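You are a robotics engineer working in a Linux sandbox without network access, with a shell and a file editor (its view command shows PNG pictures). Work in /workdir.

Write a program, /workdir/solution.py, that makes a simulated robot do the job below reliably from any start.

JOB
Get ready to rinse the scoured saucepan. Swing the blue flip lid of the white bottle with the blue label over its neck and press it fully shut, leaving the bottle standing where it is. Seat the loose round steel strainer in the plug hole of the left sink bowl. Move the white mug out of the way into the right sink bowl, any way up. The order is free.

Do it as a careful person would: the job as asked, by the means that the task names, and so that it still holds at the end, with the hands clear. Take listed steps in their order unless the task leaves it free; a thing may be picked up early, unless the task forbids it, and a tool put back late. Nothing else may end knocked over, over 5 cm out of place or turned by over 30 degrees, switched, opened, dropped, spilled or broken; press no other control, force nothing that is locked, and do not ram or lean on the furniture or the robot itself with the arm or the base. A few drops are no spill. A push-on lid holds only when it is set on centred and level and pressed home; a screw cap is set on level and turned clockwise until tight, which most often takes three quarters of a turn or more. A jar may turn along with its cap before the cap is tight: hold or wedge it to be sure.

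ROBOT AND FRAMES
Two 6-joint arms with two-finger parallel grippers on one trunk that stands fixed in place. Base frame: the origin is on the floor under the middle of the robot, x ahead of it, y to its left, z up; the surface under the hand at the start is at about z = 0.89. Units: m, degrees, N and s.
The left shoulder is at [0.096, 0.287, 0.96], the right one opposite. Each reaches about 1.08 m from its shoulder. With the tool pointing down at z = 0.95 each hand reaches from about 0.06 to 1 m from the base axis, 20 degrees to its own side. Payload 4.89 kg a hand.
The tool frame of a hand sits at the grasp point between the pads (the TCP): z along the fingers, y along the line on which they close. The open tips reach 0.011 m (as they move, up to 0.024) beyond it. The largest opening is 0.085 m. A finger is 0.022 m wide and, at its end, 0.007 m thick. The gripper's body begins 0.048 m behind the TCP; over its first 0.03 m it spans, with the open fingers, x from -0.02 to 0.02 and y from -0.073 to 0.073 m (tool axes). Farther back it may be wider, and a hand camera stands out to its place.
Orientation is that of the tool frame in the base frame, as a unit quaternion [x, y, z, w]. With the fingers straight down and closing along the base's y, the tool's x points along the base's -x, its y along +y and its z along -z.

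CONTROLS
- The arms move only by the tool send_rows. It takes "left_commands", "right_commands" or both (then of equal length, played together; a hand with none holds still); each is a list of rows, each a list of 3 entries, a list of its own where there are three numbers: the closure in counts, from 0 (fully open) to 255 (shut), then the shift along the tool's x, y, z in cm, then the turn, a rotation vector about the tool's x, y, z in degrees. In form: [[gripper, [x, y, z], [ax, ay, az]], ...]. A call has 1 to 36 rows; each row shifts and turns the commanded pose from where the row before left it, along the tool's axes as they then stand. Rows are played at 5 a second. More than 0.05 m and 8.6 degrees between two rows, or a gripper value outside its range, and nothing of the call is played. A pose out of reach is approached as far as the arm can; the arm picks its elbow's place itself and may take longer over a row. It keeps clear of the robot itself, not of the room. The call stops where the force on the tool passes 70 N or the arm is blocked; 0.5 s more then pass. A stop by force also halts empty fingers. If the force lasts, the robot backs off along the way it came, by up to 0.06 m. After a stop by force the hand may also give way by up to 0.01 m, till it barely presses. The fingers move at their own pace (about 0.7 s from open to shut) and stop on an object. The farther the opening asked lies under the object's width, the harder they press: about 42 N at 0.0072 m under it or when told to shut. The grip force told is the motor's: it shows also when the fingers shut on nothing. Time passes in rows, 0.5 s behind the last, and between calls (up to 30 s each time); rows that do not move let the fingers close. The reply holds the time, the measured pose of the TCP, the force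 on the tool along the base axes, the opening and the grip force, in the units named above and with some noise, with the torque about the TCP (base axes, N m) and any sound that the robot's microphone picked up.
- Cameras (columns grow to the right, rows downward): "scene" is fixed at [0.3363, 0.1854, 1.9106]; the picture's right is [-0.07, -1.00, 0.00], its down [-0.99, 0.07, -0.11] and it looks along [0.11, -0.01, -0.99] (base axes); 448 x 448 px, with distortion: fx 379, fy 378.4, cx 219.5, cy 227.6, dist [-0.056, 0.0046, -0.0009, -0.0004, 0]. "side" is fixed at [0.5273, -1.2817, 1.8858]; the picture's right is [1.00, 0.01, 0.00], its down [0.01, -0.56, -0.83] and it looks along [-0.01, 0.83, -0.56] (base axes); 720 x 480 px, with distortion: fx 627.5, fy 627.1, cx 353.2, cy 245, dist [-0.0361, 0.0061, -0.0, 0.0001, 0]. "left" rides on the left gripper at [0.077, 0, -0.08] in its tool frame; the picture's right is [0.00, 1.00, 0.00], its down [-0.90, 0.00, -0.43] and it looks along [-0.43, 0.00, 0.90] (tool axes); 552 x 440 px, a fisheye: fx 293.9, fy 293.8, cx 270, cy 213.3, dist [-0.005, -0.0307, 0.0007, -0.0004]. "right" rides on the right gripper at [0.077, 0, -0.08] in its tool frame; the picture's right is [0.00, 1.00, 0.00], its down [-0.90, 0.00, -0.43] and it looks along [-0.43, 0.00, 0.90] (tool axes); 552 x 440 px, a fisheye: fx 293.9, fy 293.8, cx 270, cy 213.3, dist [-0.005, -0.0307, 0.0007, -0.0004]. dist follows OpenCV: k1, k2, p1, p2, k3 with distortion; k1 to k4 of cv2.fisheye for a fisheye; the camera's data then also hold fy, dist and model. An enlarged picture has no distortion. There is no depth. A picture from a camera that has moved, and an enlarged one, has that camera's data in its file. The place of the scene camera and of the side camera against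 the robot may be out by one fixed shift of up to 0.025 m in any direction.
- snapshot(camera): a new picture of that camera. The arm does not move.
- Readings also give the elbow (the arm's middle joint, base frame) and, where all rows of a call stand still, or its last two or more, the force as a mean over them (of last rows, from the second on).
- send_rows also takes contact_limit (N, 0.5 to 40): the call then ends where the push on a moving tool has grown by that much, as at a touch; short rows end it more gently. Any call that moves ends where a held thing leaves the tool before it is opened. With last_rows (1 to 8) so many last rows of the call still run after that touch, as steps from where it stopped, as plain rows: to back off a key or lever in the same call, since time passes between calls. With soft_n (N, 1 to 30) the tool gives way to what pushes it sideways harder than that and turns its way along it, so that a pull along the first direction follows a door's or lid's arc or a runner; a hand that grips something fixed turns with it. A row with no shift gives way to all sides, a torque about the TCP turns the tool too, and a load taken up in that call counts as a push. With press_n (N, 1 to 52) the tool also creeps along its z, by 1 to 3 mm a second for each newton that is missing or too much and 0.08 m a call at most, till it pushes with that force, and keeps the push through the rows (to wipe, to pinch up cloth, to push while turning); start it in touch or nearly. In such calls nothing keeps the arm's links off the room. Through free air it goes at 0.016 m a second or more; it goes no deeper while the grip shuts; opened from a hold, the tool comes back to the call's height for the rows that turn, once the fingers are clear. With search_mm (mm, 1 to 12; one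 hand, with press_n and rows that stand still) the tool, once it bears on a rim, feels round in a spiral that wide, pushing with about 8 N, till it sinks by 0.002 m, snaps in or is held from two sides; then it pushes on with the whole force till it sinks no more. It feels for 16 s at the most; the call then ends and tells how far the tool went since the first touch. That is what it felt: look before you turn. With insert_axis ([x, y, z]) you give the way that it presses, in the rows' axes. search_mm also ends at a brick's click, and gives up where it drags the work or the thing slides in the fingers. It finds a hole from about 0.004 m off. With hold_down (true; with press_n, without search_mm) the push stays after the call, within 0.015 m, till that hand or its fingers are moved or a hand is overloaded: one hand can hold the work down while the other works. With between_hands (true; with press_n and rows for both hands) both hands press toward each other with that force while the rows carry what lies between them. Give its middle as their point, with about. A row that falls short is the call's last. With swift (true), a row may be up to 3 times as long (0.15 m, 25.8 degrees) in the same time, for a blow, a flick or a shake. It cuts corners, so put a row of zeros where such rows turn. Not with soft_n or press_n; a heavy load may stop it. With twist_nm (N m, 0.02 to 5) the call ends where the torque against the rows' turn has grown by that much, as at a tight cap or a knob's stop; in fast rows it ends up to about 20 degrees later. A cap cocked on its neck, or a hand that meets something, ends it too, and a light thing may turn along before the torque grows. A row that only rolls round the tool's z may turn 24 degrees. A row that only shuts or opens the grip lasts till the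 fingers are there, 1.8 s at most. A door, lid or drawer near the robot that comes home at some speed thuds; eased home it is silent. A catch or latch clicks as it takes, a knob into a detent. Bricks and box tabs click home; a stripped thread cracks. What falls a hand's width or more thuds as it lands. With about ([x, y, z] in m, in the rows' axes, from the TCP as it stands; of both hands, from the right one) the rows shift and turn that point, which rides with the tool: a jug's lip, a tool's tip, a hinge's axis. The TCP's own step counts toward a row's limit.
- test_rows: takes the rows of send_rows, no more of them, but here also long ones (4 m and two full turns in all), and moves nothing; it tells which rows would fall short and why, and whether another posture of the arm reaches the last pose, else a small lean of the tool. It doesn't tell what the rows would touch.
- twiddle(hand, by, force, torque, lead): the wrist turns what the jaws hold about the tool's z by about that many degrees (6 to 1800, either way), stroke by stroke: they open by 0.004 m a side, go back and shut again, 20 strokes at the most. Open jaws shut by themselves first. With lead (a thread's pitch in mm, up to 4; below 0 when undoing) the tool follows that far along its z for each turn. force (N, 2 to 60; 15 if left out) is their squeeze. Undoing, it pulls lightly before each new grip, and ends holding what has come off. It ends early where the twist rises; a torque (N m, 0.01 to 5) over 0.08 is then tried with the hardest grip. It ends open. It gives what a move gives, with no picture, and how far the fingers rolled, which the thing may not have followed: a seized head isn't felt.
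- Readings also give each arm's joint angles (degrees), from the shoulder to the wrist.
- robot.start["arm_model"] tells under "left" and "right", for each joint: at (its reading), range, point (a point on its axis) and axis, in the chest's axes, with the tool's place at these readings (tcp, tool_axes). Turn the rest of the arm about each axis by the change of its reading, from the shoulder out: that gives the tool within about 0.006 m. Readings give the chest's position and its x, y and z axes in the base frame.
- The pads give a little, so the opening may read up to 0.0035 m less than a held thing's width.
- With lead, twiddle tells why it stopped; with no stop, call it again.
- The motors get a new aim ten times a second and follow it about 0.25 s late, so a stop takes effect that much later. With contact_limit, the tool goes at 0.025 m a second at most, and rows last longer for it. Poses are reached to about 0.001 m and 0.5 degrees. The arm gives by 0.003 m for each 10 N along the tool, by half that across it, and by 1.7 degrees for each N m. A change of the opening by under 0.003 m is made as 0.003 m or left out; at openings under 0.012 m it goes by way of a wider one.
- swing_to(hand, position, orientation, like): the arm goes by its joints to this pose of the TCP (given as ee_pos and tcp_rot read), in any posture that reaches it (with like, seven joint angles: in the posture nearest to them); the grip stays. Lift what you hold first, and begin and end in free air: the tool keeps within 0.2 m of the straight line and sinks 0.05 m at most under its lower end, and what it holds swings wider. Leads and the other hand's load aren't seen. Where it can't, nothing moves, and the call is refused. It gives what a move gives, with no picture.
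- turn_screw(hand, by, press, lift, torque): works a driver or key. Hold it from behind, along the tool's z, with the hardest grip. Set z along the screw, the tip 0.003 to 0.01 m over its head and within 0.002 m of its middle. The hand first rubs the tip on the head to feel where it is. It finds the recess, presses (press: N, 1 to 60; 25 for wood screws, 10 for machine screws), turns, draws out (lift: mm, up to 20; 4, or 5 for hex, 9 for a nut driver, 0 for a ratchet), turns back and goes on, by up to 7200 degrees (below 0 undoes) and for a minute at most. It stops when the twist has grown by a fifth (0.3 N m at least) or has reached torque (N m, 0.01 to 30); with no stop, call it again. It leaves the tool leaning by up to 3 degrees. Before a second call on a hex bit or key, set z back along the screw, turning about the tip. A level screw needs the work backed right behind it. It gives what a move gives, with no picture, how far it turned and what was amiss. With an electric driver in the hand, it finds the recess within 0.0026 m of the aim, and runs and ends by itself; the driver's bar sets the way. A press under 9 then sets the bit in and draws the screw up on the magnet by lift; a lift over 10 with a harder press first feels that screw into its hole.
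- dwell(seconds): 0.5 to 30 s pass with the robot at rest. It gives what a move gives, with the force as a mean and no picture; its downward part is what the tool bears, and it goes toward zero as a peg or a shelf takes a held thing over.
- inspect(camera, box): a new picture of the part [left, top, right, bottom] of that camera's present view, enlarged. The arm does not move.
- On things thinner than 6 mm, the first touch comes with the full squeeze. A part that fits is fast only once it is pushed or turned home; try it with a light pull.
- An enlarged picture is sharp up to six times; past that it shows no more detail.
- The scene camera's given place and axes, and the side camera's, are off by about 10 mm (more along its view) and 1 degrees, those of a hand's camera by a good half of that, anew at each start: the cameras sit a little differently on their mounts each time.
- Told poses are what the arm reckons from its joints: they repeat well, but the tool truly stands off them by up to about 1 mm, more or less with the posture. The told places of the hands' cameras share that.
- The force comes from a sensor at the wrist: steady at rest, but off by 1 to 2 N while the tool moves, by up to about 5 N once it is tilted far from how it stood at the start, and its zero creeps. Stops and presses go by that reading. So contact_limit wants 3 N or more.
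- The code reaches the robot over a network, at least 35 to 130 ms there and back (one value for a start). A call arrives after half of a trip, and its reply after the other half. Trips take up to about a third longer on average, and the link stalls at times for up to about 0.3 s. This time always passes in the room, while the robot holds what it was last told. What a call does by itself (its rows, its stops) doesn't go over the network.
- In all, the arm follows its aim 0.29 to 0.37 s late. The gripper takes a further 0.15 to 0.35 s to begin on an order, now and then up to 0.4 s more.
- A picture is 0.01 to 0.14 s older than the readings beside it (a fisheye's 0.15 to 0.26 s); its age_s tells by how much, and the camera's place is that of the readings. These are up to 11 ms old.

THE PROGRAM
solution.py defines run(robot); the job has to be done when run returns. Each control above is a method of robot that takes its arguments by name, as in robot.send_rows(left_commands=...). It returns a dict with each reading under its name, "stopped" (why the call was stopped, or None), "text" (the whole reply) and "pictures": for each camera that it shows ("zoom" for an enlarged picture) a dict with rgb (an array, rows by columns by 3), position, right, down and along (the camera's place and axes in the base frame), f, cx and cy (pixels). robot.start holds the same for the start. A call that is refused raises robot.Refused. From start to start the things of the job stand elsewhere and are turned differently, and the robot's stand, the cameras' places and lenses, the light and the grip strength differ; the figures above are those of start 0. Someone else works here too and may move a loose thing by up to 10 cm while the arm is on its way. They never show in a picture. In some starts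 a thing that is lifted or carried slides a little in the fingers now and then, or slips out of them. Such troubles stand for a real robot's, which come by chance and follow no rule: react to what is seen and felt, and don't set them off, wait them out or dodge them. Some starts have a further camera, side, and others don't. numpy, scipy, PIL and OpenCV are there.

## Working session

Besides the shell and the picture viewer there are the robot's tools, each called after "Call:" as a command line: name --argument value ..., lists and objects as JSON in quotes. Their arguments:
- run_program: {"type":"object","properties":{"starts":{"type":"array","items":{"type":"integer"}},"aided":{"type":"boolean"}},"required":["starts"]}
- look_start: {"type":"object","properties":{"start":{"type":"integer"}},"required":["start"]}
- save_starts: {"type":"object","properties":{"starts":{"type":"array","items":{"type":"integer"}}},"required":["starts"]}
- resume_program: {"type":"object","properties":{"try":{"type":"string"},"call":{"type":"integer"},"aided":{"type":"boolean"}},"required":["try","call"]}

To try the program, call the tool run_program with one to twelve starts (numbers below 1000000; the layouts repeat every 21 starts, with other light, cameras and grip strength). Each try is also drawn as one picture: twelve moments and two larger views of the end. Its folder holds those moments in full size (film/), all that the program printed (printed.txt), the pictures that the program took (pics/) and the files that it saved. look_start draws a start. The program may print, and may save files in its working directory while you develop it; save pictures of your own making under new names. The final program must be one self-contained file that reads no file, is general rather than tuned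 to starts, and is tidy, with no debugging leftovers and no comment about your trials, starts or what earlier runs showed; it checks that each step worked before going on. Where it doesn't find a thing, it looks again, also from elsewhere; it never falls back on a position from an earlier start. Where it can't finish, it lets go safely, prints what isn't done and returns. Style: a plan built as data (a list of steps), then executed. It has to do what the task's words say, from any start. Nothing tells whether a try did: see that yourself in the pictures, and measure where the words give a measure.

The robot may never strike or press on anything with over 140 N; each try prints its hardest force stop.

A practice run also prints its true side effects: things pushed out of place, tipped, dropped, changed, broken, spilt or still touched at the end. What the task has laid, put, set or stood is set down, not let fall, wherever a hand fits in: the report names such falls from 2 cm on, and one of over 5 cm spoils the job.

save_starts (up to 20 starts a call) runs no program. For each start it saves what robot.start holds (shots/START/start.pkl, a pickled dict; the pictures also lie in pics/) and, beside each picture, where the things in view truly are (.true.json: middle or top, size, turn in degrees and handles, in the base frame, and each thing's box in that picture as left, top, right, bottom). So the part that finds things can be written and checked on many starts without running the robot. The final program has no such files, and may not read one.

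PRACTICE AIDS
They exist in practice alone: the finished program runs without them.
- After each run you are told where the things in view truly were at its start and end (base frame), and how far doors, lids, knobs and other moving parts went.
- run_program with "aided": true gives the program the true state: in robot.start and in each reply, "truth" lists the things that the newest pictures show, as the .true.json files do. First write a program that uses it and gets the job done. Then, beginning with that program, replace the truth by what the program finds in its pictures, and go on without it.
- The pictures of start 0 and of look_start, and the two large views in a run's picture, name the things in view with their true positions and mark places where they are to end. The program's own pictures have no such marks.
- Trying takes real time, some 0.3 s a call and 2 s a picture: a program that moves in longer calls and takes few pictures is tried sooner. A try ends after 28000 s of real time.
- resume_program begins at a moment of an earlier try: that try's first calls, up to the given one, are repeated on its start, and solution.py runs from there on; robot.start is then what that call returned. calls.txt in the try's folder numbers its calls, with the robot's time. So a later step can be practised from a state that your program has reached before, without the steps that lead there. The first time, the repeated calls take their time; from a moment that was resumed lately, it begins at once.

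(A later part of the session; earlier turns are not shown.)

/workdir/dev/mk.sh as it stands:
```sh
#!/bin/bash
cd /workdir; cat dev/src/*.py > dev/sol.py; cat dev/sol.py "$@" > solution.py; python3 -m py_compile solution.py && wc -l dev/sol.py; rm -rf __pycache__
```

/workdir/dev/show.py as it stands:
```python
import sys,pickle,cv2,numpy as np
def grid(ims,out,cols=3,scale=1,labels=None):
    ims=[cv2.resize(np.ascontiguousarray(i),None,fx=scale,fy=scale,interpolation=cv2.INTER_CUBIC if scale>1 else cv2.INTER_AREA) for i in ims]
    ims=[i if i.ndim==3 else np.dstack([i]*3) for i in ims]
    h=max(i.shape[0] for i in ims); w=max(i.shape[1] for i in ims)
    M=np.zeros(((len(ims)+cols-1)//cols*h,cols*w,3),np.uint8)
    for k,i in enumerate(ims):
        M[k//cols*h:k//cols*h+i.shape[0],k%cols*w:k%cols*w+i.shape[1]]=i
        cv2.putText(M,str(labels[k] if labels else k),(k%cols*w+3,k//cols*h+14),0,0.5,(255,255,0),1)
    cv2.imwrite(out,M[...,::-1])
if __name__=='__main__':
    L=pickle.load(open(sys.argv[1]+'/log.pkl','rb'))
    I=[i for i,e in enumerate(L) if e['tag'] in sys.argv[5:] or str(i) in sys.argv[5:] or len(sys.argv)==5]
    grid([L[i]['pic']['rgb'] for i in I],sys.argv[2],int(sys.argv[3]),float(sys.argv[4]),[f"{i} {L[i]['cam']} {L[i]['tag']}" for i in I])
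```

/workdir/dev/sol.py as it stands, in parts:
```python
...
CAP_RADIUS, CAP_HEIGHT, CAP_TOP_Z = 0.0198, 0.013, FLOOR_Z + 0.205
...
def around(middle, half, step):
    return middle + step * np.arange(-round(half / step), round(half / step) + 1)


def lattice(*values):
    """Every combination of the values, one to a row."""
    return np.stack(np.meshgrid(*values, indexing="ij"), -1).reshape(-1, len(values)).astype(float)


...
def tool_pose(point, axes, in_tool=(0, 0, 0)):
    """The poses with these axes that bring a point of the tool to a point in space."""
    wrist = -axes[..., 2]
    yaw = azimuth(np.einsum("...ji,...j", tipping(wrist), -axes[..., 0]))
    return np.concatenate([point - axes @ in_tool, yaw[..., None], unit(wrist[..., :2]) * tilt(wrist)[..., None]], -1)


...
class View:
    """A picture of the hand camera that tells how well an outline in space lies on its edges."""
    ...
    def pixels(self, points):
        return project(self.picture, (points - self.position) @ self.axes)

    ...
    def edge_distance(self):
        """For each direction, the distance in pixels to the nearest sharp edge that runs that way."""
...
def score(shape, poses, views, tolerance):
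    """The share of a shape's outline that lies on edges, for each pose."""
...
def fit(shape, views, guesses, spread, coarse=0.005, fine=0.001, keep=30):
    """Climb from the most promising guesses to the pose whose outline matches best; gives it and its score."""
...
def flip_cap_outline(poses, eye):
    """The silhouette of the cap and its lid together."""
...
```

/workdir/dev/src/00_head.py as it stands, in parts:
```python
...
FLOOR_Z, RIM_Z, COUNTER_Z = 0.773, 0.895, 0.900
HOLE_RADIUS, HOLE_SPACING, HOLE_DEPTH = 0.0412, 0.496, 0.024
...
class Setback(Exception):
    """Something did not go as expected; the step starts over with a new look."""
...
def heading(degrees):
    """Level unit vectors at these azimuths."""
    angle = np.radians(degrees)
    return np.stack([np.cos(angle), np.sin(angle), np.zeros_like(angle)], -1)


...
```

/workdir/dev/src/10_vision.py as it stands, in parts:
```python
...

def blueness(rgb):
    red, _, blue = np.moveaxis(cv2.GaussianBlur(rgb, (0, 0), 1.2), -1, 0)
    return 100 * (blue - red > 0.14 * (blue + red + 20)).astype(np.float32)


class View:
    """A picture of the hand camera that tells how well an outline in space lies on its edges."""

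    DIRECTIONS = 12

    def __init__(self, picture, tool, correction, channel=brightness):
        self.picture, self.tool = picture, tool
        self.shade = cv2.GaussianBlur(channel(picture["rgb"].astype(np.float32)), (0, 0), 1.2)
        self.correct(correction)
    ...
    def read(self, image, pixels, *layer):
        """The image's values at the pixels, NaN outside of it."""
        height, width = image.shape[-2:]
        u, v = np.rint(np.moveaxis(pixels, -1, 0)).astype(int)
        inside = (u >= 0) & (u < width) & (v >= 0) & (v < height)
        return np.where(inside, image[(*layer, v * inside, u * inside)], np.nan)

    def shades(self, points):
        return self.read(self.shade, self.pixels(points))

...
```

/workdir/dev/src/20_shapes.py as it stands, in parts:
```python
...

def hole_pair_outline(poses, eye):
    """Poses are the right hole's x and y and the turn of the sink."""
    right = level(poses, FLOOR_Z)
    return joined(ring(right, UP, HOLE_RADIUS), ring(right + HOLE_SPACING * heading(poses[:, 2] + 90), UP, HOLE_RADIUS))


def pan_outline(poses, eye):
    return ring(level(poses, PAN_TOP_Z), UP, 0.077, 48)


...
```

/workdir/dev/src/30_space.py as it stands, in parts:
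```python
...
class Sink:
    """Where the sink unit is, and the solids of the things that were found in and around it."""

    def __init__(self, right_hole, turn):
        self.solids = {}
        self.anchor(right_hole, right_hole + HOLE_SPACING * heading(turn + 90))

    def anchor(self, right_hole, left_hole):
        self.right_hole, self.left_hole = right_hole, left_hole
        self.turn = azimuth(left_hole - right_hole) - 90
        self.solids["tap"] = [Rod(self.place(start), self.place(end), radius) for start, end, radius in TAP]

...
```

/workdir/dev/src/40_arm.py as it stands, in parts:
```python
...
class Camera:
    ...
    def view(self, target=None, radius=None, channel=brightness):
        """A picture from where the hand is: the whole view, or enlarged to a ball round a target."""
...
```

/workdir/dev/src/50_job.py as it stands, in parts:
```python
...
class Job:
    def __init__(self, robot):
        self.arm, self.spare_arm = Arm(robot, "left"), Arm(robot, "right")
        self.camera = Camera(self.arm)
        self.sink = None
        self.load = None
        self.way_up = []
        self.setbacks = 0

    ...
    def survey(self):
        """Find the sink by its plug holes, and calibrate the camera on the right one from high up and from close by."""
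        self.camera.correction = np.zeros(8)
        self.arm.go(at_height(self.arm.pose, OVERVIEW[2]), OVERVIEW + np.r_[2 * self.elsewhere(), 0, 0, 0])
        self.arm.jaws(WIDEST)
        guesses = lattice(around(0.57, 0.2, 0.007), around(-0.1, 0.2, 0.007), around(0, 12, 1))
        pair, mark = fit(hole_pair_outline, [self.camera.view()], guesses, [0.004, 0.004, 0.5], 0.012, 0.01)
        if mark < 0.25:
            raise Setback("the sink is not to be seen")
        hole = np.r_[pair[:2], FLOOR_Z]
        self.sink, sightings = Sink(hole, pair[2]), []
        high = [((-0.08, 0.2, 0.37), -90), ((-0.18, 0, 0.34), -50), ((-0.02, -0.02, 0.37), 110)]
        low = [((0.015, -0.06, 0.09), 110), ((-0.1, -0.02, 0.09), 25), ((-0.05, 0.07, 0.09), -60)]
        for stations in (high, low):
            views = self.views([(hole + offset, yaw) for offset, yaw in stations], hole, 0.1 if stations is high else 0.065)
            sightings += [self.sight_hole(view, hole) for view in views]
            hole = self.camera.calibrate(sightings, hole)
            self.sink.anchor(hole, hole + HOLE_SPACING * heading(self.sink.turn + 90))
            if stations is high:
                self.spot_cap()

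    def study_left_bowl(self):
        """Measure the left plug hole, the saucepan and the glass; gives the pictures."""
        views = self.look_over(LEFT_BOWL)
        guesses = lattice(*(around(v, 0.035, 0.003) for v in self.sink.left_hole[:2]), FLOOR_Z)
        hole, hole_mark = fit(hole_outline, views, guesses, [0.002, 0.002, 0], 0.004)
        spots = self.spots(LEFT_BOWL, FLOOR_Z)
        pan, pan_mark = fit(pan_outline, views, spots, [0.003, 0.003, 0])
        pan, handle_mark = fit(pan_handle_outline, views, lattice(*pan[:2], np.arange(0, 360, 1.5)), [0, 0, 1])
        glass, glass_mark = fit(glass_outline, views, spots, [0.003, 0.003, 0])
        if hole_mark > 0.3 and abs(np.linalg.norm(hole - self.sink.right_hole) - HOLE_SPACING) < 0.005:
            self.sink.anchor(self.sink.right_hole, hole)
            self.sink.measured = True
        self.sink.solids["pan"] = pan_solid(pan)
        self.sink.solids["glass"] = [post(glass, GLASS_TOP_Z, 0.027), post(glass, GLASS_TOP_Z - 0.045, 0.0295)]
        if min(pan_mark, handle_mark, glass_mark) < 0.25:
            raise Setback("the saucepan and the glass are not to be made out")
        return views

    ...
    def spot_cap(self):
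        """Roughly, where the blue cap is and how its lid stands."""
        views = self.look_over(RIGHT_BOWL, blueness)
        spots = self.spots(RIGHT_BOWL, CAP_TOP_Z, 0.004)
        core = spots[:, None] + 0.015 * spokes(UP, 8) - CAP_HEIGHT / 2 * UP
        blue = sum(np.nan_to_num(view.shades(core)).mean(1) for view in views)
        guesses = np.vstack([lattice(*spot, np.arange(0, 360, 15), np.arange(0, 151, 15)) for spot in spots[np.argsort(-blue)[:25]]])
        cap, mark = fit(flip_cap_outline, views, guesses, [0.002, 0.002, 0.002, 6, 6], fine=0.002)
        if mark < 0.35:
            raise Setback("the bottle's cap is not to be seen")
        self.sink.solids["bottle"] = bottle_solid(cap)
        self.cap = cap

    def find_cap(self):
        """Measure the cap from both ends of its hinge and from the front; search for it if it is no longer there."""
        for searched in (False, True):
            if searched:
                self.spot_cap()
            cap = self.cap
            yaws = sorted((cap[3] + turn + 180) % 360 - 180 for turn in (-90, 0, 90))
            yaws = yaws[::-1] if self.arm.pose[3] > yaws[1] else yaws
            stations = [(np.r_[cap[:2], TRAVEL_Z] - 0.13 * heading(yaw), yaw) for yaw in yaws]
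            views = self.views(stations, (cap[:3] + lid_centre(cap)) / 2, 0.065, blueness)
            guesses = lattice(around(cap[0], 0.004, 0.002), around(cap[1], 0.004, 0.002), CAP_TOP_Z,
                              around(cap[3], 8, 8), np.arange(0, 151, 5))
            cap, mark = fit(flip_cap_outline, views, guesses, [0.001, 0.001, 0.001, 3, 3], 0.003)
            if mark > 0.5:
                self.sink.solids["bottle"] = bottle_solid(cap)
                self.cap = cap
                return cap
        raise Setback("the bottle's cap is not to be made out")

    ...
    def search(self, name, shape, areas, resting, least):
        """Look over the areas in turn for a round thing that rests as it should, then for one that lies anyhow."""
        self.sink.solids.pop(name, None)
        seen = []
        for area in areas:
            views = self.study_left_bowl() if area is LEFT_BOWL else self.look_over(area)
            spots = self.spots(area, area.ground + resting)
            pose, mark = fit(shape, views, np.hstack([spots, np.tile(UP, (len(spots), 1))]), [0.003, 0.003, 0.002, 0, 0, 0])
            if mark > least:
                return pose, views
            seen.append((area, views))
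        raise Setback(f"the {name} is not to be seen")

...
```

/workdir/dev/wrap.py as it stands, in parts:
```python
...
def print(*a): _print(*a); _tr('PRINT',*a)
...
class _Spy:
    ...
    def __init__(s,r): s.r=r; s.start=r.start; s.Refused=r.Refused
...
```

View /workdir/dev/a.png

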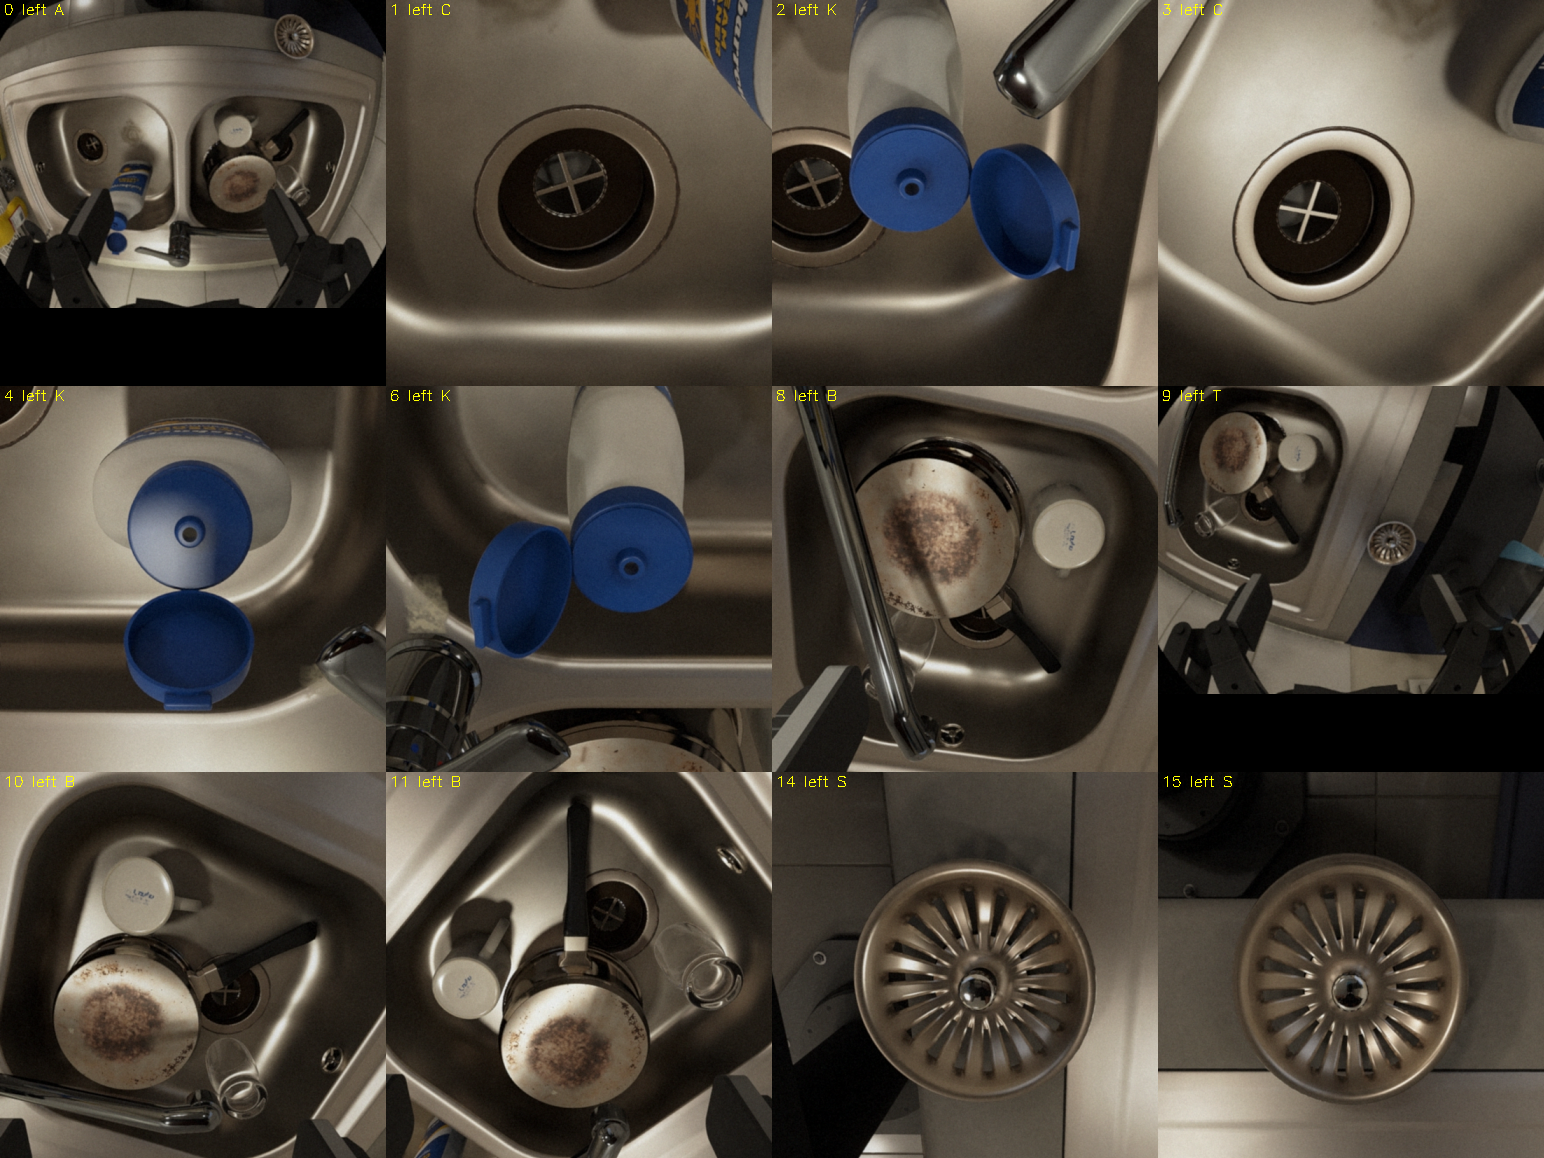

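```bash
cd /workdir && cat > dev/v6.py <<'E'
import sys,time; sys.path.insert(0,'dev')
from show import *
import sol
from sol import *
np.set_printoptions(precision=4,suppress=True,linewidth=170)
def tool(e): return tool_pose(np.array(e['state']['left_ee_pos']),Rotation.from_quat(e['state']['left_tcp_rot']).as_matrix())
M=pickle.load(open('dev/M.pkl','rb'))
def th(t):
    def f(rgb):
        r,_,b=np.moveaxis(cv2.GaussianBlur(rgb,(0,0),1.2),-1,0); return 100*(b-r>t*(b+r+20)).astype(np.float32)
    return f
def lin(rgb): return rgb[...,2]-rgb[...,0]
def cl(lo,hi):
    def f(rgb):
        r,_,b=np.moveaxis(cv2.GaussianBlur(rgb,(0,0),1.2),-1,0); return 100*np.clip(((b-r)/(b+r+20)-lo)/(hi-lo),0,1)
    return f
ims=[]
for s in M:
    L=pickle.load(open(f'runs/012_start{s}/log.pkl','rb')); t=time.time()
    cap=np.r_[M[s][6:8]+[.056,.131],0,0]
    for n,ch in dict(t14=th(.14),t05=th(.05),lin=lin,br=brightness).items():
        K=[View(L[i]['pic'],tool(L[i]),np.r_[M[s][:6],0,0],ch) for i in(2,4,6)]
        p,m=fit(flip_cap_outline,K,lattice(around(cap[0], 0.004, 0.002), around(cap[1], 0.004, 0.002), CAP_TOP_Z,around(cap[3], 8, 8), np.arange(0, 151, 5)),[0.001, 0.001, 0.001, 3, 3], 0.003)
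        print(s,n,p,round(m,2),[round(score(flip_cap_outline,p[None],[k],.001)[0],2) for k in K])
        if n=='t05' and s in(17,9):
            for k in K:
                im=k.picture['rgb'].copy(); im[k.edge_distance.min(0)==0]=(0,255,0)
                P,T,W=flip_cap_outline(p[None],k.position)
                for u in k.pixels(P[W>0]): cv2.circle(im,tuple(np.rint(u).astype(int)),1,(255,0,0),-1)
                ims.append(im)
grid(ims,'dev/a.png',3,.9)
E
python3 dev/v6.py
```

```text
9 t14 [  0.64     0.0192   0.9807   0.2951 120.0866] 0.79 [np.float64(0.8), np.float64(0.69), np.float64(0.89)]
9 t05 [  0.6398   0.0192   0.9809   0.2332 120.8582] 0.85 [np.float64(0.83), np.float64(0.83), np.float64(0.9)]
9 lin [  0.6399   0.0192   0.9807   0.3356 120.529 ] 0.89 [np.float64(0.88), np.float64(0.88), np.float64(0.91)]
9 br [  0.64     0.0192   0.9805   0.3803 121.1985] 0.83 [np.float64(0.8), np.float64(0.88), np.float64(0.83)]
13 t14 [  0.6377   0.0194   0.978    0.1703 123.1084] 0.62 [np.float64(0.49), np.float64(0.72), np.float64(0.66)]
13 t05 [  0.6376   0.0195   0.9782   0.065  122.4646] 0.61 [np.float64(0.38), np.float64(0.79), np.float64(0.65)]
13 lin [  0.6379   0.0194   0.978    0.3767 122.5184] 0.67 [np.float64(0.52), np.float64(0.84), np.float64(0.66)]
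13 br [  0.6377   0.0197   0.9775   1.0635 123.3795] 0.68 [np.float64(0.47), np.float64(0.83), np.float64(0.75)]
14 t14 [  0.5903   0.0699   0.9783  -0.0477 121.1523] 0.77 [np.float64(0.76), np.float64(0.69), np.float64(0.84)]
14 t05 [  0.5902   0.07     0.9784  -0.261  121.9756] 0.79 [np.float64(0.78), np.float64(0.8), np.float64(0.8)]
14 lin [  0.5902   0.0699   0.9781   0.0539 121.4517] 0.86 [np.float64(0.84), np.float64(0.88), np.float64(0.86)]
14 br [  0.5902   0.07     0.9779  -0.0931 121.8936] 0.81 [np.float64(0.81), np.float64(0.86), np.float64(0.77)]
17 t14 [  0.6402   0.0191   0.9789   0.7978 119.8417] 0.52 [np.float64(0.38), np.float64(0.61), np.float64(0.56)]
17 t05 [  0.6401   0.0194   0.9794   0.4511 121.5119] 0.52 [np.float64(0.39), np.float64(0.72), np.float64(0.46)]
17 lin [  0.6403   0.0192   0.9787   0.7133 121.0417] 0.58 [np.float64(0.5), np.float64(0.77), np.float64(0.46)]
17 br [  0.6402   0.0194   0.9785   1.1579 120.9996] 0.56 [np.float64(0.37), np.float64(0.75), np.float64(0.55)]
21 t14 [  0.6409   0.0201   0.9823   0.6802 120.3391] 0.71 [np.float64(0.79), np.float64(0.64), np.float64(0.69)]
21 t05 [  0.6409   0.0204   0.9824  -0.0305 119.55  ] 0.78 [np.float64(0.81), np.float64(0.81), np.float64(0.72)]
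21 lin [  0.6409   0.0204   0.9822   0.1002 119.7116] 0.78 [np.float64(0.84), np.float64(0.83), np.float64(0.69)]
21 br [  0.6411   0.0203   0.9821   0.5033 119.7542] 0.76 [np.float64(0.76), np.float64(0.86), np.float64(0.67)]
22 t14 [  0.589    0.0202   0.9807   0.5728 121.3985] 0.72 [np.float64(0.72), np.float64(0.71), np.float64(0.72)]
22 t05 [  0.5889   0.0202   0.9808   0.5397 121.476 ] 0.75 [np.float64(0.72), np.float64(0.8), np.float64(0.73)]
22 lin [  0.5889   0.0203   0.9801   0.2838 121.1657] 0.79 [np.float64(0.73), np.float64(0.88), np.float64(0.76)]
22 br [  0.589    0.0203   0.98     1.3318 121.2654] 0.76 [np.float64(0.66), np.float64(0.85), np.float64(0.76)]
```

View /workdir/dev/a.png

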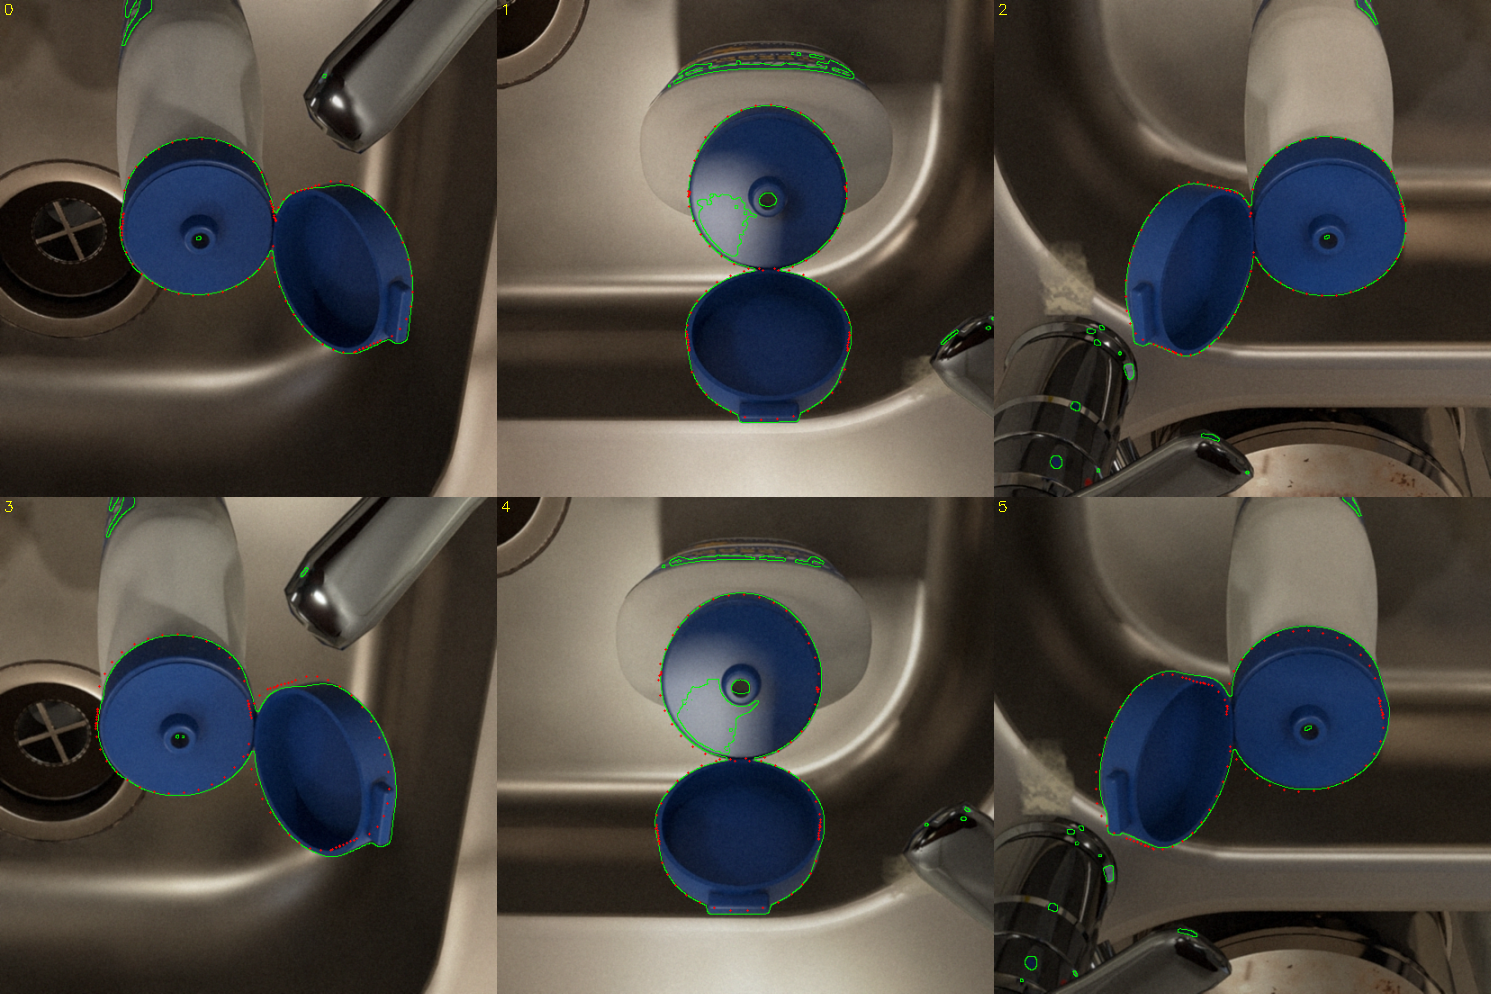

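```bash
cd /workdir && cat > dev/ed2.py <<'E'
import glob
def rep(old,new):
    hits=[f for f in glob.glob('/workdir/dev/src/*.py') if old in open(f).read()]
    assert len(hits)==1,(hits,old)
    s=open(hits[0]).read(); assert s.count(old)==1,old
    open(hits[0],'w').write(s.replace(old,new))
def between(a,b,new):
    hits=[f for f in glob.glob('/workdir/dev/src/*.py') if a in open(f).read()]
    assert len(hits)==1,(hits,a)
    s=open(hits[0]).read(); i=s.index(a); j=s.index(b,i+1) if b else len(s)
    open(hits[0],'w').write(s[:i]+new+s[j:])
E
cd dev && python3 - <<'E'
from ed2 import *
between('def blueness','class View','''def blueness(rgb):
    return rgb[..., 2] - rgb[..., 0]


''')
between('def hole_pair_outline','def pan_outline','')
rep("np.nan_to_num(view.shades(core)).mean(1)","np.nan_to_num(view.shades(core)).clip(0, 15).mean(1)")
between('        guesses = lattice(around(0.57','        high = [','''        view = self.camera.view()
        hole, mark = fit(hole_outline, [view], lattice(around(0.57, 0.2, 0.005), around(-0.1, 0.2, 0.005), FLOOR_Z), [0.003, 0.003, 0.005])
        if mark < 0.65:
            raise Setback("the sink is not to be seen")
        hole = view.position + (hole - view.position) * (FLOOR_Z - view.position[2]) / (hole[2] - view.position[2])
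        self.sink, sightings = Sink(hole), []
''')
rep('''            if stations is high:
                self.spot_cap()''','''            if stations is high:
                self.study_left_bowl()
                self.spot_cap()''')
rep('''    def __init__(self, right_hole, turn):
        self.solids = {}
        self.anchor(right_hole, right_hole + HOLE_SPACING * heading(turn + 90))''','''    def __init__(self, right_hole):
        self.solids, self.left_hole_seen = {}, False
        self.anchor(right_hole, right_hole + HOLE_SPACING * heading(90))''')
rep('''        guesses = lattice(*(around(v, 0.035, 0.003) for v in self.sink.left_hole[:2]), FLOOR_Z)
''','''        guesses = self.sink.right_hole + HOLE_SPACING * heading(around(90, 12, 0.2))
''')
rep('''        if hole_mark > 0.3 and abs(np.linalg.norm(hole - self.sink.right_hole) - HOLE_SPACING) < 0.005:
            self.sink.anchor(self.sink.right_hole, hole)
            self.sink.measured = True
''','''        self.sink.left_hole_seen = hole_mark > 0.3 and abs(np.linalg.norm(hole - self.sink.right_hole) - HOLE_SPACING) < 0.005
        if self.sink.left_hole_seen:
            self.sink.anchor(self.sink.right_hole, hole)
''')
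rep('''        self.study_left_bowl()
        seated, way_in''','''        self.study_left_bowl()
        if not self.sink.left_hole_seen:
            raise Setback("the left plug hole is not to be seen")
        seated, way_in''')
rep("        self.sink = None\n","        self.sink = None\n        self.cap = None\n")
rep("if mark > 0.5:\n                self.sink.solids","if mark > 0.4:\n                self.sink.solids")
E
cd .. && dev/mk.sh dev/wrap.py
```

```text
1070 dev/sol.py
```

Call:
run_program --starts '[17]' --aided true

```text
start 17: the program ran to its end; ended at 593 s after 369 calls; force stops 0; side effects: none; picture: runs/013_start17/film.png
truly, at the start (base frame, m): cream cleaner flip lid middle [0.673, 0.02, 0.995], turned to 120.0 degrees (shut 0.0, open 150.0); sink strainer middle [0.325, 0.318, 0.91], turned -90.0 degrees; left plug hole top [0.584, 0.385, 0.749], turned -90.0 degrees; mug middle [0.51, 0.258, 0.813], turned 102.0 degrees; right sink bowl top [0.594, -0.051, 0.773], turned -90.0 degrees; tap lever middle [0.721, 0.12, 0.988], turned to -0.0 degrees (shut 0.0, open 24.0); cream cleaner middle [0.64, 0.02, 0.876], turned -90.0 degrees; sponge middle [0.5, -0.345, 0.916]; soap pump middle [0.801, -0.175, 0.976], slid to -0.0 (shut 0.0, open 0.013); tap heat control middle [0.733, 0.131, 0.963], turned to 45.0 degrees (shut 45.0, open -45.0); steel scourer middle [0.613, -0.344, 0.915]; washing-up liquid middle [0.715, -0.345, 1.012], turned -15.0 degrees; tap spout middle [0.691, 0.194, 0.954], turned to 0.0 degrees (shut 0.0, open 113.0)
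truly, at the end (base frame, m): cream cleaner flip lid middle [0.673, 0.02, 0.995], turned to 120.0 degrees (shut 0.0, open 150.0); sink strainer middle [0.324, 0.318, 0.91], turned -90.0 degrees; mug middle [0.527, 0.025, 0.814], turned 100.0 degrees; right sink bowl top [0.594, -0.051, 0.773], turned -90.0 degrees; tap spout middle [0.691, 0.194, 0.954], turned to 0.0 degrees (shut 0.0, open 113.0); tap lever middle [0.721, 0.12, 0.988], turned to -0.0 degrees (shut 0.0, open 24.0); sponge middle [0.5, -0.345, 0.916]; tap heat control middle [0.733, 0.131, 0.963], turned to 45.0 degrees (shut 45.0, open -45.0); cream cleaner middle [0.64, 0.02, 0.876], turned -90.0 degrees; saucepan middle [0.588, 0.322, 0.818], turned 134.0 degrees; dishwasher program dial middle [0.305, -0.61, 0.777], turned to 0.0 degrees (shut 0.0, open 240.0); steel scourer middle [0.613, -0.344, 0.915]; washing-up liquid middle [0.715, -0.345, 1.012], turned -15.0 degrees
truly, parts that move: cream cleaner flip lid turns from 0 (shut) to 150 (open) degrees: 120 at the start, 120 to 120 on the way, 120 at the end; tap lever turns from 0 (shut) to 24 (open) degrees: -0 at the start, -0 to -0 on the way, -0 at the end; soap pump slides from 0 (shut) to 13 (open) mm: -0 at the start, -0 to -0 on the way, -0 at the end; tap heat control turns from 45 (shut) to -45 (open) degrees: 45 at the start, 45 to 45 on the way, 45 at the end; tap spout turns from 0 (shut) to 113 (open) degrees: 0 at the start, 0 to 0 on the way, 0 at the end; left sink cupboard door turns from 0 (shut) to 80 (open) degrees: 0 at the start, 0 to 0 on the way, 0 at the end; lamp switch turns from -8 (shut) to 8 (open) degrees: 8 at the start, 8 to 8 on the way, 8 at the end; dishwasher program dial turns from 0 (shut) to 240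 (open) degrees: 0 at the start, 0 to 0 on the way, 0 at the end
shut the bottle's flip lid: the lid is not under the fingers
shut the bottle's flip lid: the lid is not under the fingers
shut the bottle's flip lid: the lid is not under the fingers
shut the bottle's flip lid: the lid is not under the fingers
shut the bottle's flip lid: the lid is not under the fingers
seat the strainer in the left plug hole: the fingers did not get down beside the strainer's knob
seat the strainer in the left plug hole: the fingers did not get down beside the strainer's knob
seat the strainer in the left plug hole: the left plug hole is covered
seat the strainer in the left plug hole: the fingers did not get down beside the strainer's knob
seat the strainer in the left plug hole: the fingers did not get down beside the strainer's knob
Not done: shut the bottle's flip lid; seat the strainer in the left plug hole
```

```bash
cd /workdir && cut -c1-230 runs/013_start17/trace.txt | awk 'NR<=22 || (NR>=36 && NR<=85)'; tail -1 runs/013_start17/trace.txt
```

```text
4.3     [0.4492 0.4044 1.2488] w 0.0853 [0.2, -0.1, -0.1]   {"right joints allow a turn about the tool's z of": [220.0, -130.0]}
7.6     [0.4489 0.1494 1.1501] w 0.0853 [-0.2, 0.9, 0.4]   {"left joints allow a turn about the tool's z of": [190.0, -150.0]}
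8.7 fit survey hole_outline [0] [ 0.5867 -0.1188  0.7654] 0.98 0.2s
12.9     [0.5041 0.0085 1.1431] w 0.0853 [0.1, 0.0, 0.5]   {"left joints allow a turn about the tool's z of": [110.0, -230.0]}
17.0     [ 0.4517 -0.1739  1.1128] w 0.0853 [0.2, 0.3, 0.2]   {"left joints allow a turn about the tool's z of": [170.0, -180.0]}
24.1     [ 0.5373 -0.0609  1.1425] w 0.0853 [-0.6, 0.0, 0.1]   {"left joints allow a turn about the tool's z of": [320.0, -30.0]}
25.1 fit sight_hole hole_outline [1] [ 0.5843 -0.1107  0.7799] 0.98 0.1s
25.1 fit sight_hole hole_outline [2] [ 0.5819 -0.1108  0.7815] 0.96 0.1s
25.1 fit sight_hole hole_outline [3] [ 0.5828 -0.1138  0.7781] 0.96 0.1s
25.1 calibrate (array([ 0.5825, -0.1128,  0.773 ]), array([ 2.5979, -1.0867,  6.0162]), array([ 0.0389, -0.464 ,  0.0096, -0.0791,  0.0519])) 0.0s
29.6     [0.5712 0.2593 1.1199] w 0.0853 [-0.1, -0.1, 0.7]   {"left joints allow a turn about the tool's z of": [190.0, -150.0]}
34.1     [0.523  0.359  1.1198] w 0.0853 [-0.2, 0.0, 0.1]   {"left joints allow a turn about the tool's z of": [120.0, -230.0]}
38.8     [0.5633 0.3463 1.1204] w 0.0853 [-0.3, 0.1, 0.6]   {"left joints allow a turn about the tool's z of": [40.0, -300.0]}
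39.9 fit study_left_bowl hole_outline [4, 5, 6] [0.5839 0.383  0.773 ] 0.56 0.4s
39.9 fit study_left_bowl pan_outline [4, 5, 6] [0.6377 0.2705 0.773 ] 0.85 0.2s
39.9 fit study_left_bowl pan_handle_outline [4, 5, 6] [  0.6377   0.2705 134.0148] 0.45 0.1s
39.9 fit study_left_bowl glass_outline [4, 5, 6] [0.6668 0.4181 0.773 ] 0.44 0.3s
44.7     [ 0.5306 -0.0065  1.1194] w 0.0853 [-0.4, 0.4, 0.6]   {"left joints allow a turn about the tool's z of": [160.0, -180.0]}
48.8     [ 0.5381 -0.0837  1.1192] w 0.0853 [-0.2, 0.2, 0.1]   {"left joints allow a turn about the tool's z of": [220.0, -130.0]}
53.8     [ 0.5998 -0.0809  1.12  ] w 0.0853 [0.2, 0.3, 0.8]   {"left joints allow a turn about the tool's z of": [300.0, -40.0]}
54.9 fit spot_cap flip_cap_outline [7, 8, 9] [  0.6409   0.0197   0.9746 188.3648 -23.6746] 0.85 2.9s
61.2     [ 0.5712 -0.1001  0.8627] w 0.0853 [-0.1, 0.1, 0.8]   {"left joints allow a turn about the tool's z of": [320.0, -30.0]}
107.0     [0.6449 0.0194 1.0216] w 0.0 [-0.3, 0.0, 0.5] {'contact_limit': 3.5}  {"left joints allow a turn about the tool's z of": [110.0, -230.0]}
108.0     [0.6451 0.0181 1.0215] w 0.0 [0.1, -0.3, 0.5]   {"left joints allow a turn about the tool's z of": [110.0, -230.0]}
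112.1     [0.6453 0.0182 1.0036] w 0.0 [-0.2, -0.5, 0.8] {'contact_limit': 3.5}  {"left joints allow a turn about the tool's z of": [110.0, -230.0]}
113.6     [0.6451 0.0179 1.0637] w 0.0 [-0.1, -0.5, 0.2]   {"left joints allow a turn about the tool's z of": [110.0, -230.0]}
113.6 PRINT shut the bottle's flip lid: the lid is not under the fingers
115.1     [0.6451 0.0179 1.0637] w 0.0 [-0.2, -0.5, 0.3]   {"left joints allow a turn about the tool's z of": [110.0, -230.0]}
118.7     [0.6855 0.0043 1.1203] w 0.0 [-0.1, -0.4, 0.4]   {"left joints allow a turn about the tool's z of": [40.0, -300.0]}
121.0     [0.6855 0.0043 1.1204] w 0.085 [-0.7, -0.1, 0.7]   {"left joints allow a turn about the tool's z of": [40.0, -300.0]}
125.3     [0.619  0.0884 1.1199] w 0.085 [0.0, -0.5, 0.2]   {"left joints allow a turn about the tool's z of": [100.0, -240.0]}
133.1     [ 0.6254 -0.0171  1.1195] w 0.085 [-0.4, -0.2, 1.0]   {"left joints allow a turn about the tool's z of": [290.0, -50.0]}
134.2 fit find_cap flip_cap_outline [17, 18, 19] [  0.6403   0.0186   0.9779 169.2467 -21.6237] 0.73 2.0s
138.8     [ 0.6254 -0.017   1.1196] w 0.0 [-0.4, -0.2, 0.9]   {"left joints allow a turn about the tool's z of": [290.0, -50.0]}
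146.0     [0.6439 0.0173 1.0739] w 0.0 [-0.5, -0.3, 0.5]   {"left joints allow a turn about the tool's z of": [90.0, -250.0]}
147.2 fit confirm flip_cap_outline [20] [  0.6405   0.0182   0.9779 169.2467 -21.6237] 0.84 0.5s
150.8     [0.6442 0.0174 1.0222] w 0.0 [-0.3, 0.4, 0.3] {'contact_limit': 3.5}  {"left joints allow a turn about the tool's z of": [90.0, -250.0]}
151.7     [0.6442 0.0174 1.0223] w 0.0 [-0.4, 0.1, 0.7]   {"left joints allow a turn about the tool's z of": [90.0, -250.0]}
155.8     [0.6442 0.018  1.0054] w 0.0 [-0.5, -0.1, 0.7] {'contact_limit': 3.5}  {"left joints allow a turn about the tool's z of": [90.0, -250.0]}
157.4     [0.6441 0.0179 1.0653] w 0.0 [-0.1, -0.3, 0.4]   {"left joints allow a turn about the tool's z of": [90.0, -250.0]}
157.4 PRINT shut the bottle's flip lid: the lid is not under the fingers
158.9     [0.6441 0.0179 1.0652] w 0.0 [-0.2, -0.3, 0.4]   {"left joints allow a turn about the tool's z of": [90.0, -250.0]}
160.5     [0.6523 0.0456 1.1201] w 0.0 [-0.4, -0.4, 0.6]   {"left joints allow a turn about the tool's z of": [90.0, -250.0]}
162.7     [0.6523 0.0455 1.1202] w 0.085 [-0.1, -0.1, 0.5]   {"left joints allow a turn about the tool's z of": [90.0, -250.0]}
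170.5     [ 0.6327 -0.0578  1.12  ] w 0.085 [0.0, 0.0, 0.4]   {"left joints allow a turn about the tool's z of": [280.0, -60.0]}
174.3     [0.7264 0.033  1.1203] w 0.085 [-0.5, -0.3, 0.4]   {"left joints allow a turn about the tool's z of": [320.0, -30.0]}
175.4 fit find_cap flip_cap_outline [21, 22, 23] [  0.6401   0.0187   0.976  179.866  -14.963 ] 0.54 1.9s
179.6     [0.7262 0.0329 1.1202] w 0.0 [-0.5, -0.7, 0.3]   {"left joints allow a turn about the tool's z of": [320.0, -30.0]}
187.3     [0.6442 0.0177 1.0719] w 0.0 [0.0, -0.3, 0.6]   {"left joints allow a turn about the tool's z of": [100.0, -240.0]}
188.4 fit confirm flip_cap_outline [24] [  0.64     0.0179   0.976  179.866  -14.963 ] 0.78 0.5s
191.9     [0.6441 0.0192 1.0198] w 0.0 [-0.3, -0.5, 0.8] {'contact_limit': 3.5}  {"left joints allow a turn about the tool's z of": [100.0, -240.0]}
192.9     [0.6443 0.0191 1.0198] w 0.0 [-0.3, 0.0, 0.7]   {"left joints allow a turn about the tool's z of": [100.0, -240.0]}
196.8     [0.6444 0.0186 1.0042] w 0.0 [0.4, -0.3, 0.6] {'contact_limit': 3.5}  {"left joints allow a turn about the tool's z of": [100.0, -240.0]}
198.3     [0.6445 0.0187 1.0639] w 0.0 [-0.2, -0.3, 0.4]   {"left joints allow a turn about the tool's z of": [100.0, -240.0]}
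198.3 PRINT shut the bottle's flip lid: the lid is not under the fingers
199.8     [0.6445 0.0185 1.0639] w 0.0 [-0.2, -0.2, 0.4]   {"left joints allow a turn about the tool's z of": [100.0, -240.0]}
201.9     [0.6555 0.0921 1.1199] w 0.0 [-0.2, -0.3, 0.8]   {"left joints allow a turn about the tool's z of": [100.0, -240.0]}
204.2     [0.6555 0.0919 1.1198] w 0.0853 [-0.4, -0.6, 0.3]   {"left joints allow a turn about the tool's z of": [100.0, -240.0]}
212.0     [ 0.6555 -0.0144  1.1196] w 0.0853 [-0.6, 0.1, 0.5]   {"left joints allow a turn about the tool's z of": [290.0, -60.0]}
215.7     [0.7408 0.1012 1.1196] w 0.0853 [-0.3, -0.6, 0.4]   {"left joints allow a turn about the tool's z of": [310.0, -30.0]}
216.8 fit find_cap flip_cap_outline [25, 26, 27] [  0.6402   0.0184   0.9762 176.4367 -15.1243] 0.54 2.0s
221.0     [0.7408 0.1009 1.1198] w 0.0 [-0.1, 0.0, 0.5]   {"left joints allow a turn about the tool's z of": [310.0, -30.0]}
228.9     [0.6437 0.0189 1.0722] w 0.0 [-0.1, -0.5, 0.5]   {"left joints allow a turn about the tool's z of": [100.0, -240.0]}
230.1 fit confirm flip_cap_outline [28] [  0.6404   0.0183   0.9762 176.4367 -15.1243] 0.78 0.5s
233.6     [0.6456 0.0172 1.0213] w 0.0 [-0.4, -0.5, 0.8] {'contact_limit': 3.5}  {"left joints allow a turn about the tool's z of": [100.0, -240.0]}
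234.5     [0.6442 0.0184 1.0201] w 0.0 [-0.2, -0.2, 0.9]   {"left joints allow a turn about the tool's z of": [100.0, -240.0]}
238.5     [0.6439 0.0187 1.0039] w 0.0 [-0.2, -0.4, 0.7] {'contact_limit': 3.5}  {"left joints allow a turn about the tool's z of": [100.0, -240.0]}
240.0     [0.6438 0.0184 1.0638] w 0.0 [-0.3, 0.1, 0.3]   {"left joints allow a turn about the tool's z of": [100.0, -240.0]}
240.0 PRINT shut the bottle's flip lid: the lid is not under the fingers
241.5     [0.6437 0.0184 1.0635] w 0.0 [-0.4, -0.1, 0.3]   {"left joints allow a turn about the tool's z of": [100.0, -240.0]}
243.4     [0.6189 0.0675 1.12  ] w 0.0 [-0.3, -0.7, 0.5]   {"left joints allow a turn about the tool's z of": [100.0, -240.0]}
245.7     [0.6187 0.0676 1.1201] w 0.085 [-0.3, -0.5, 0.8]   {"left joints allow a turn about the tool's z of": [100.0, -240.0]}
592.9 real 536.2642698287964 cpu 50.968581889
```

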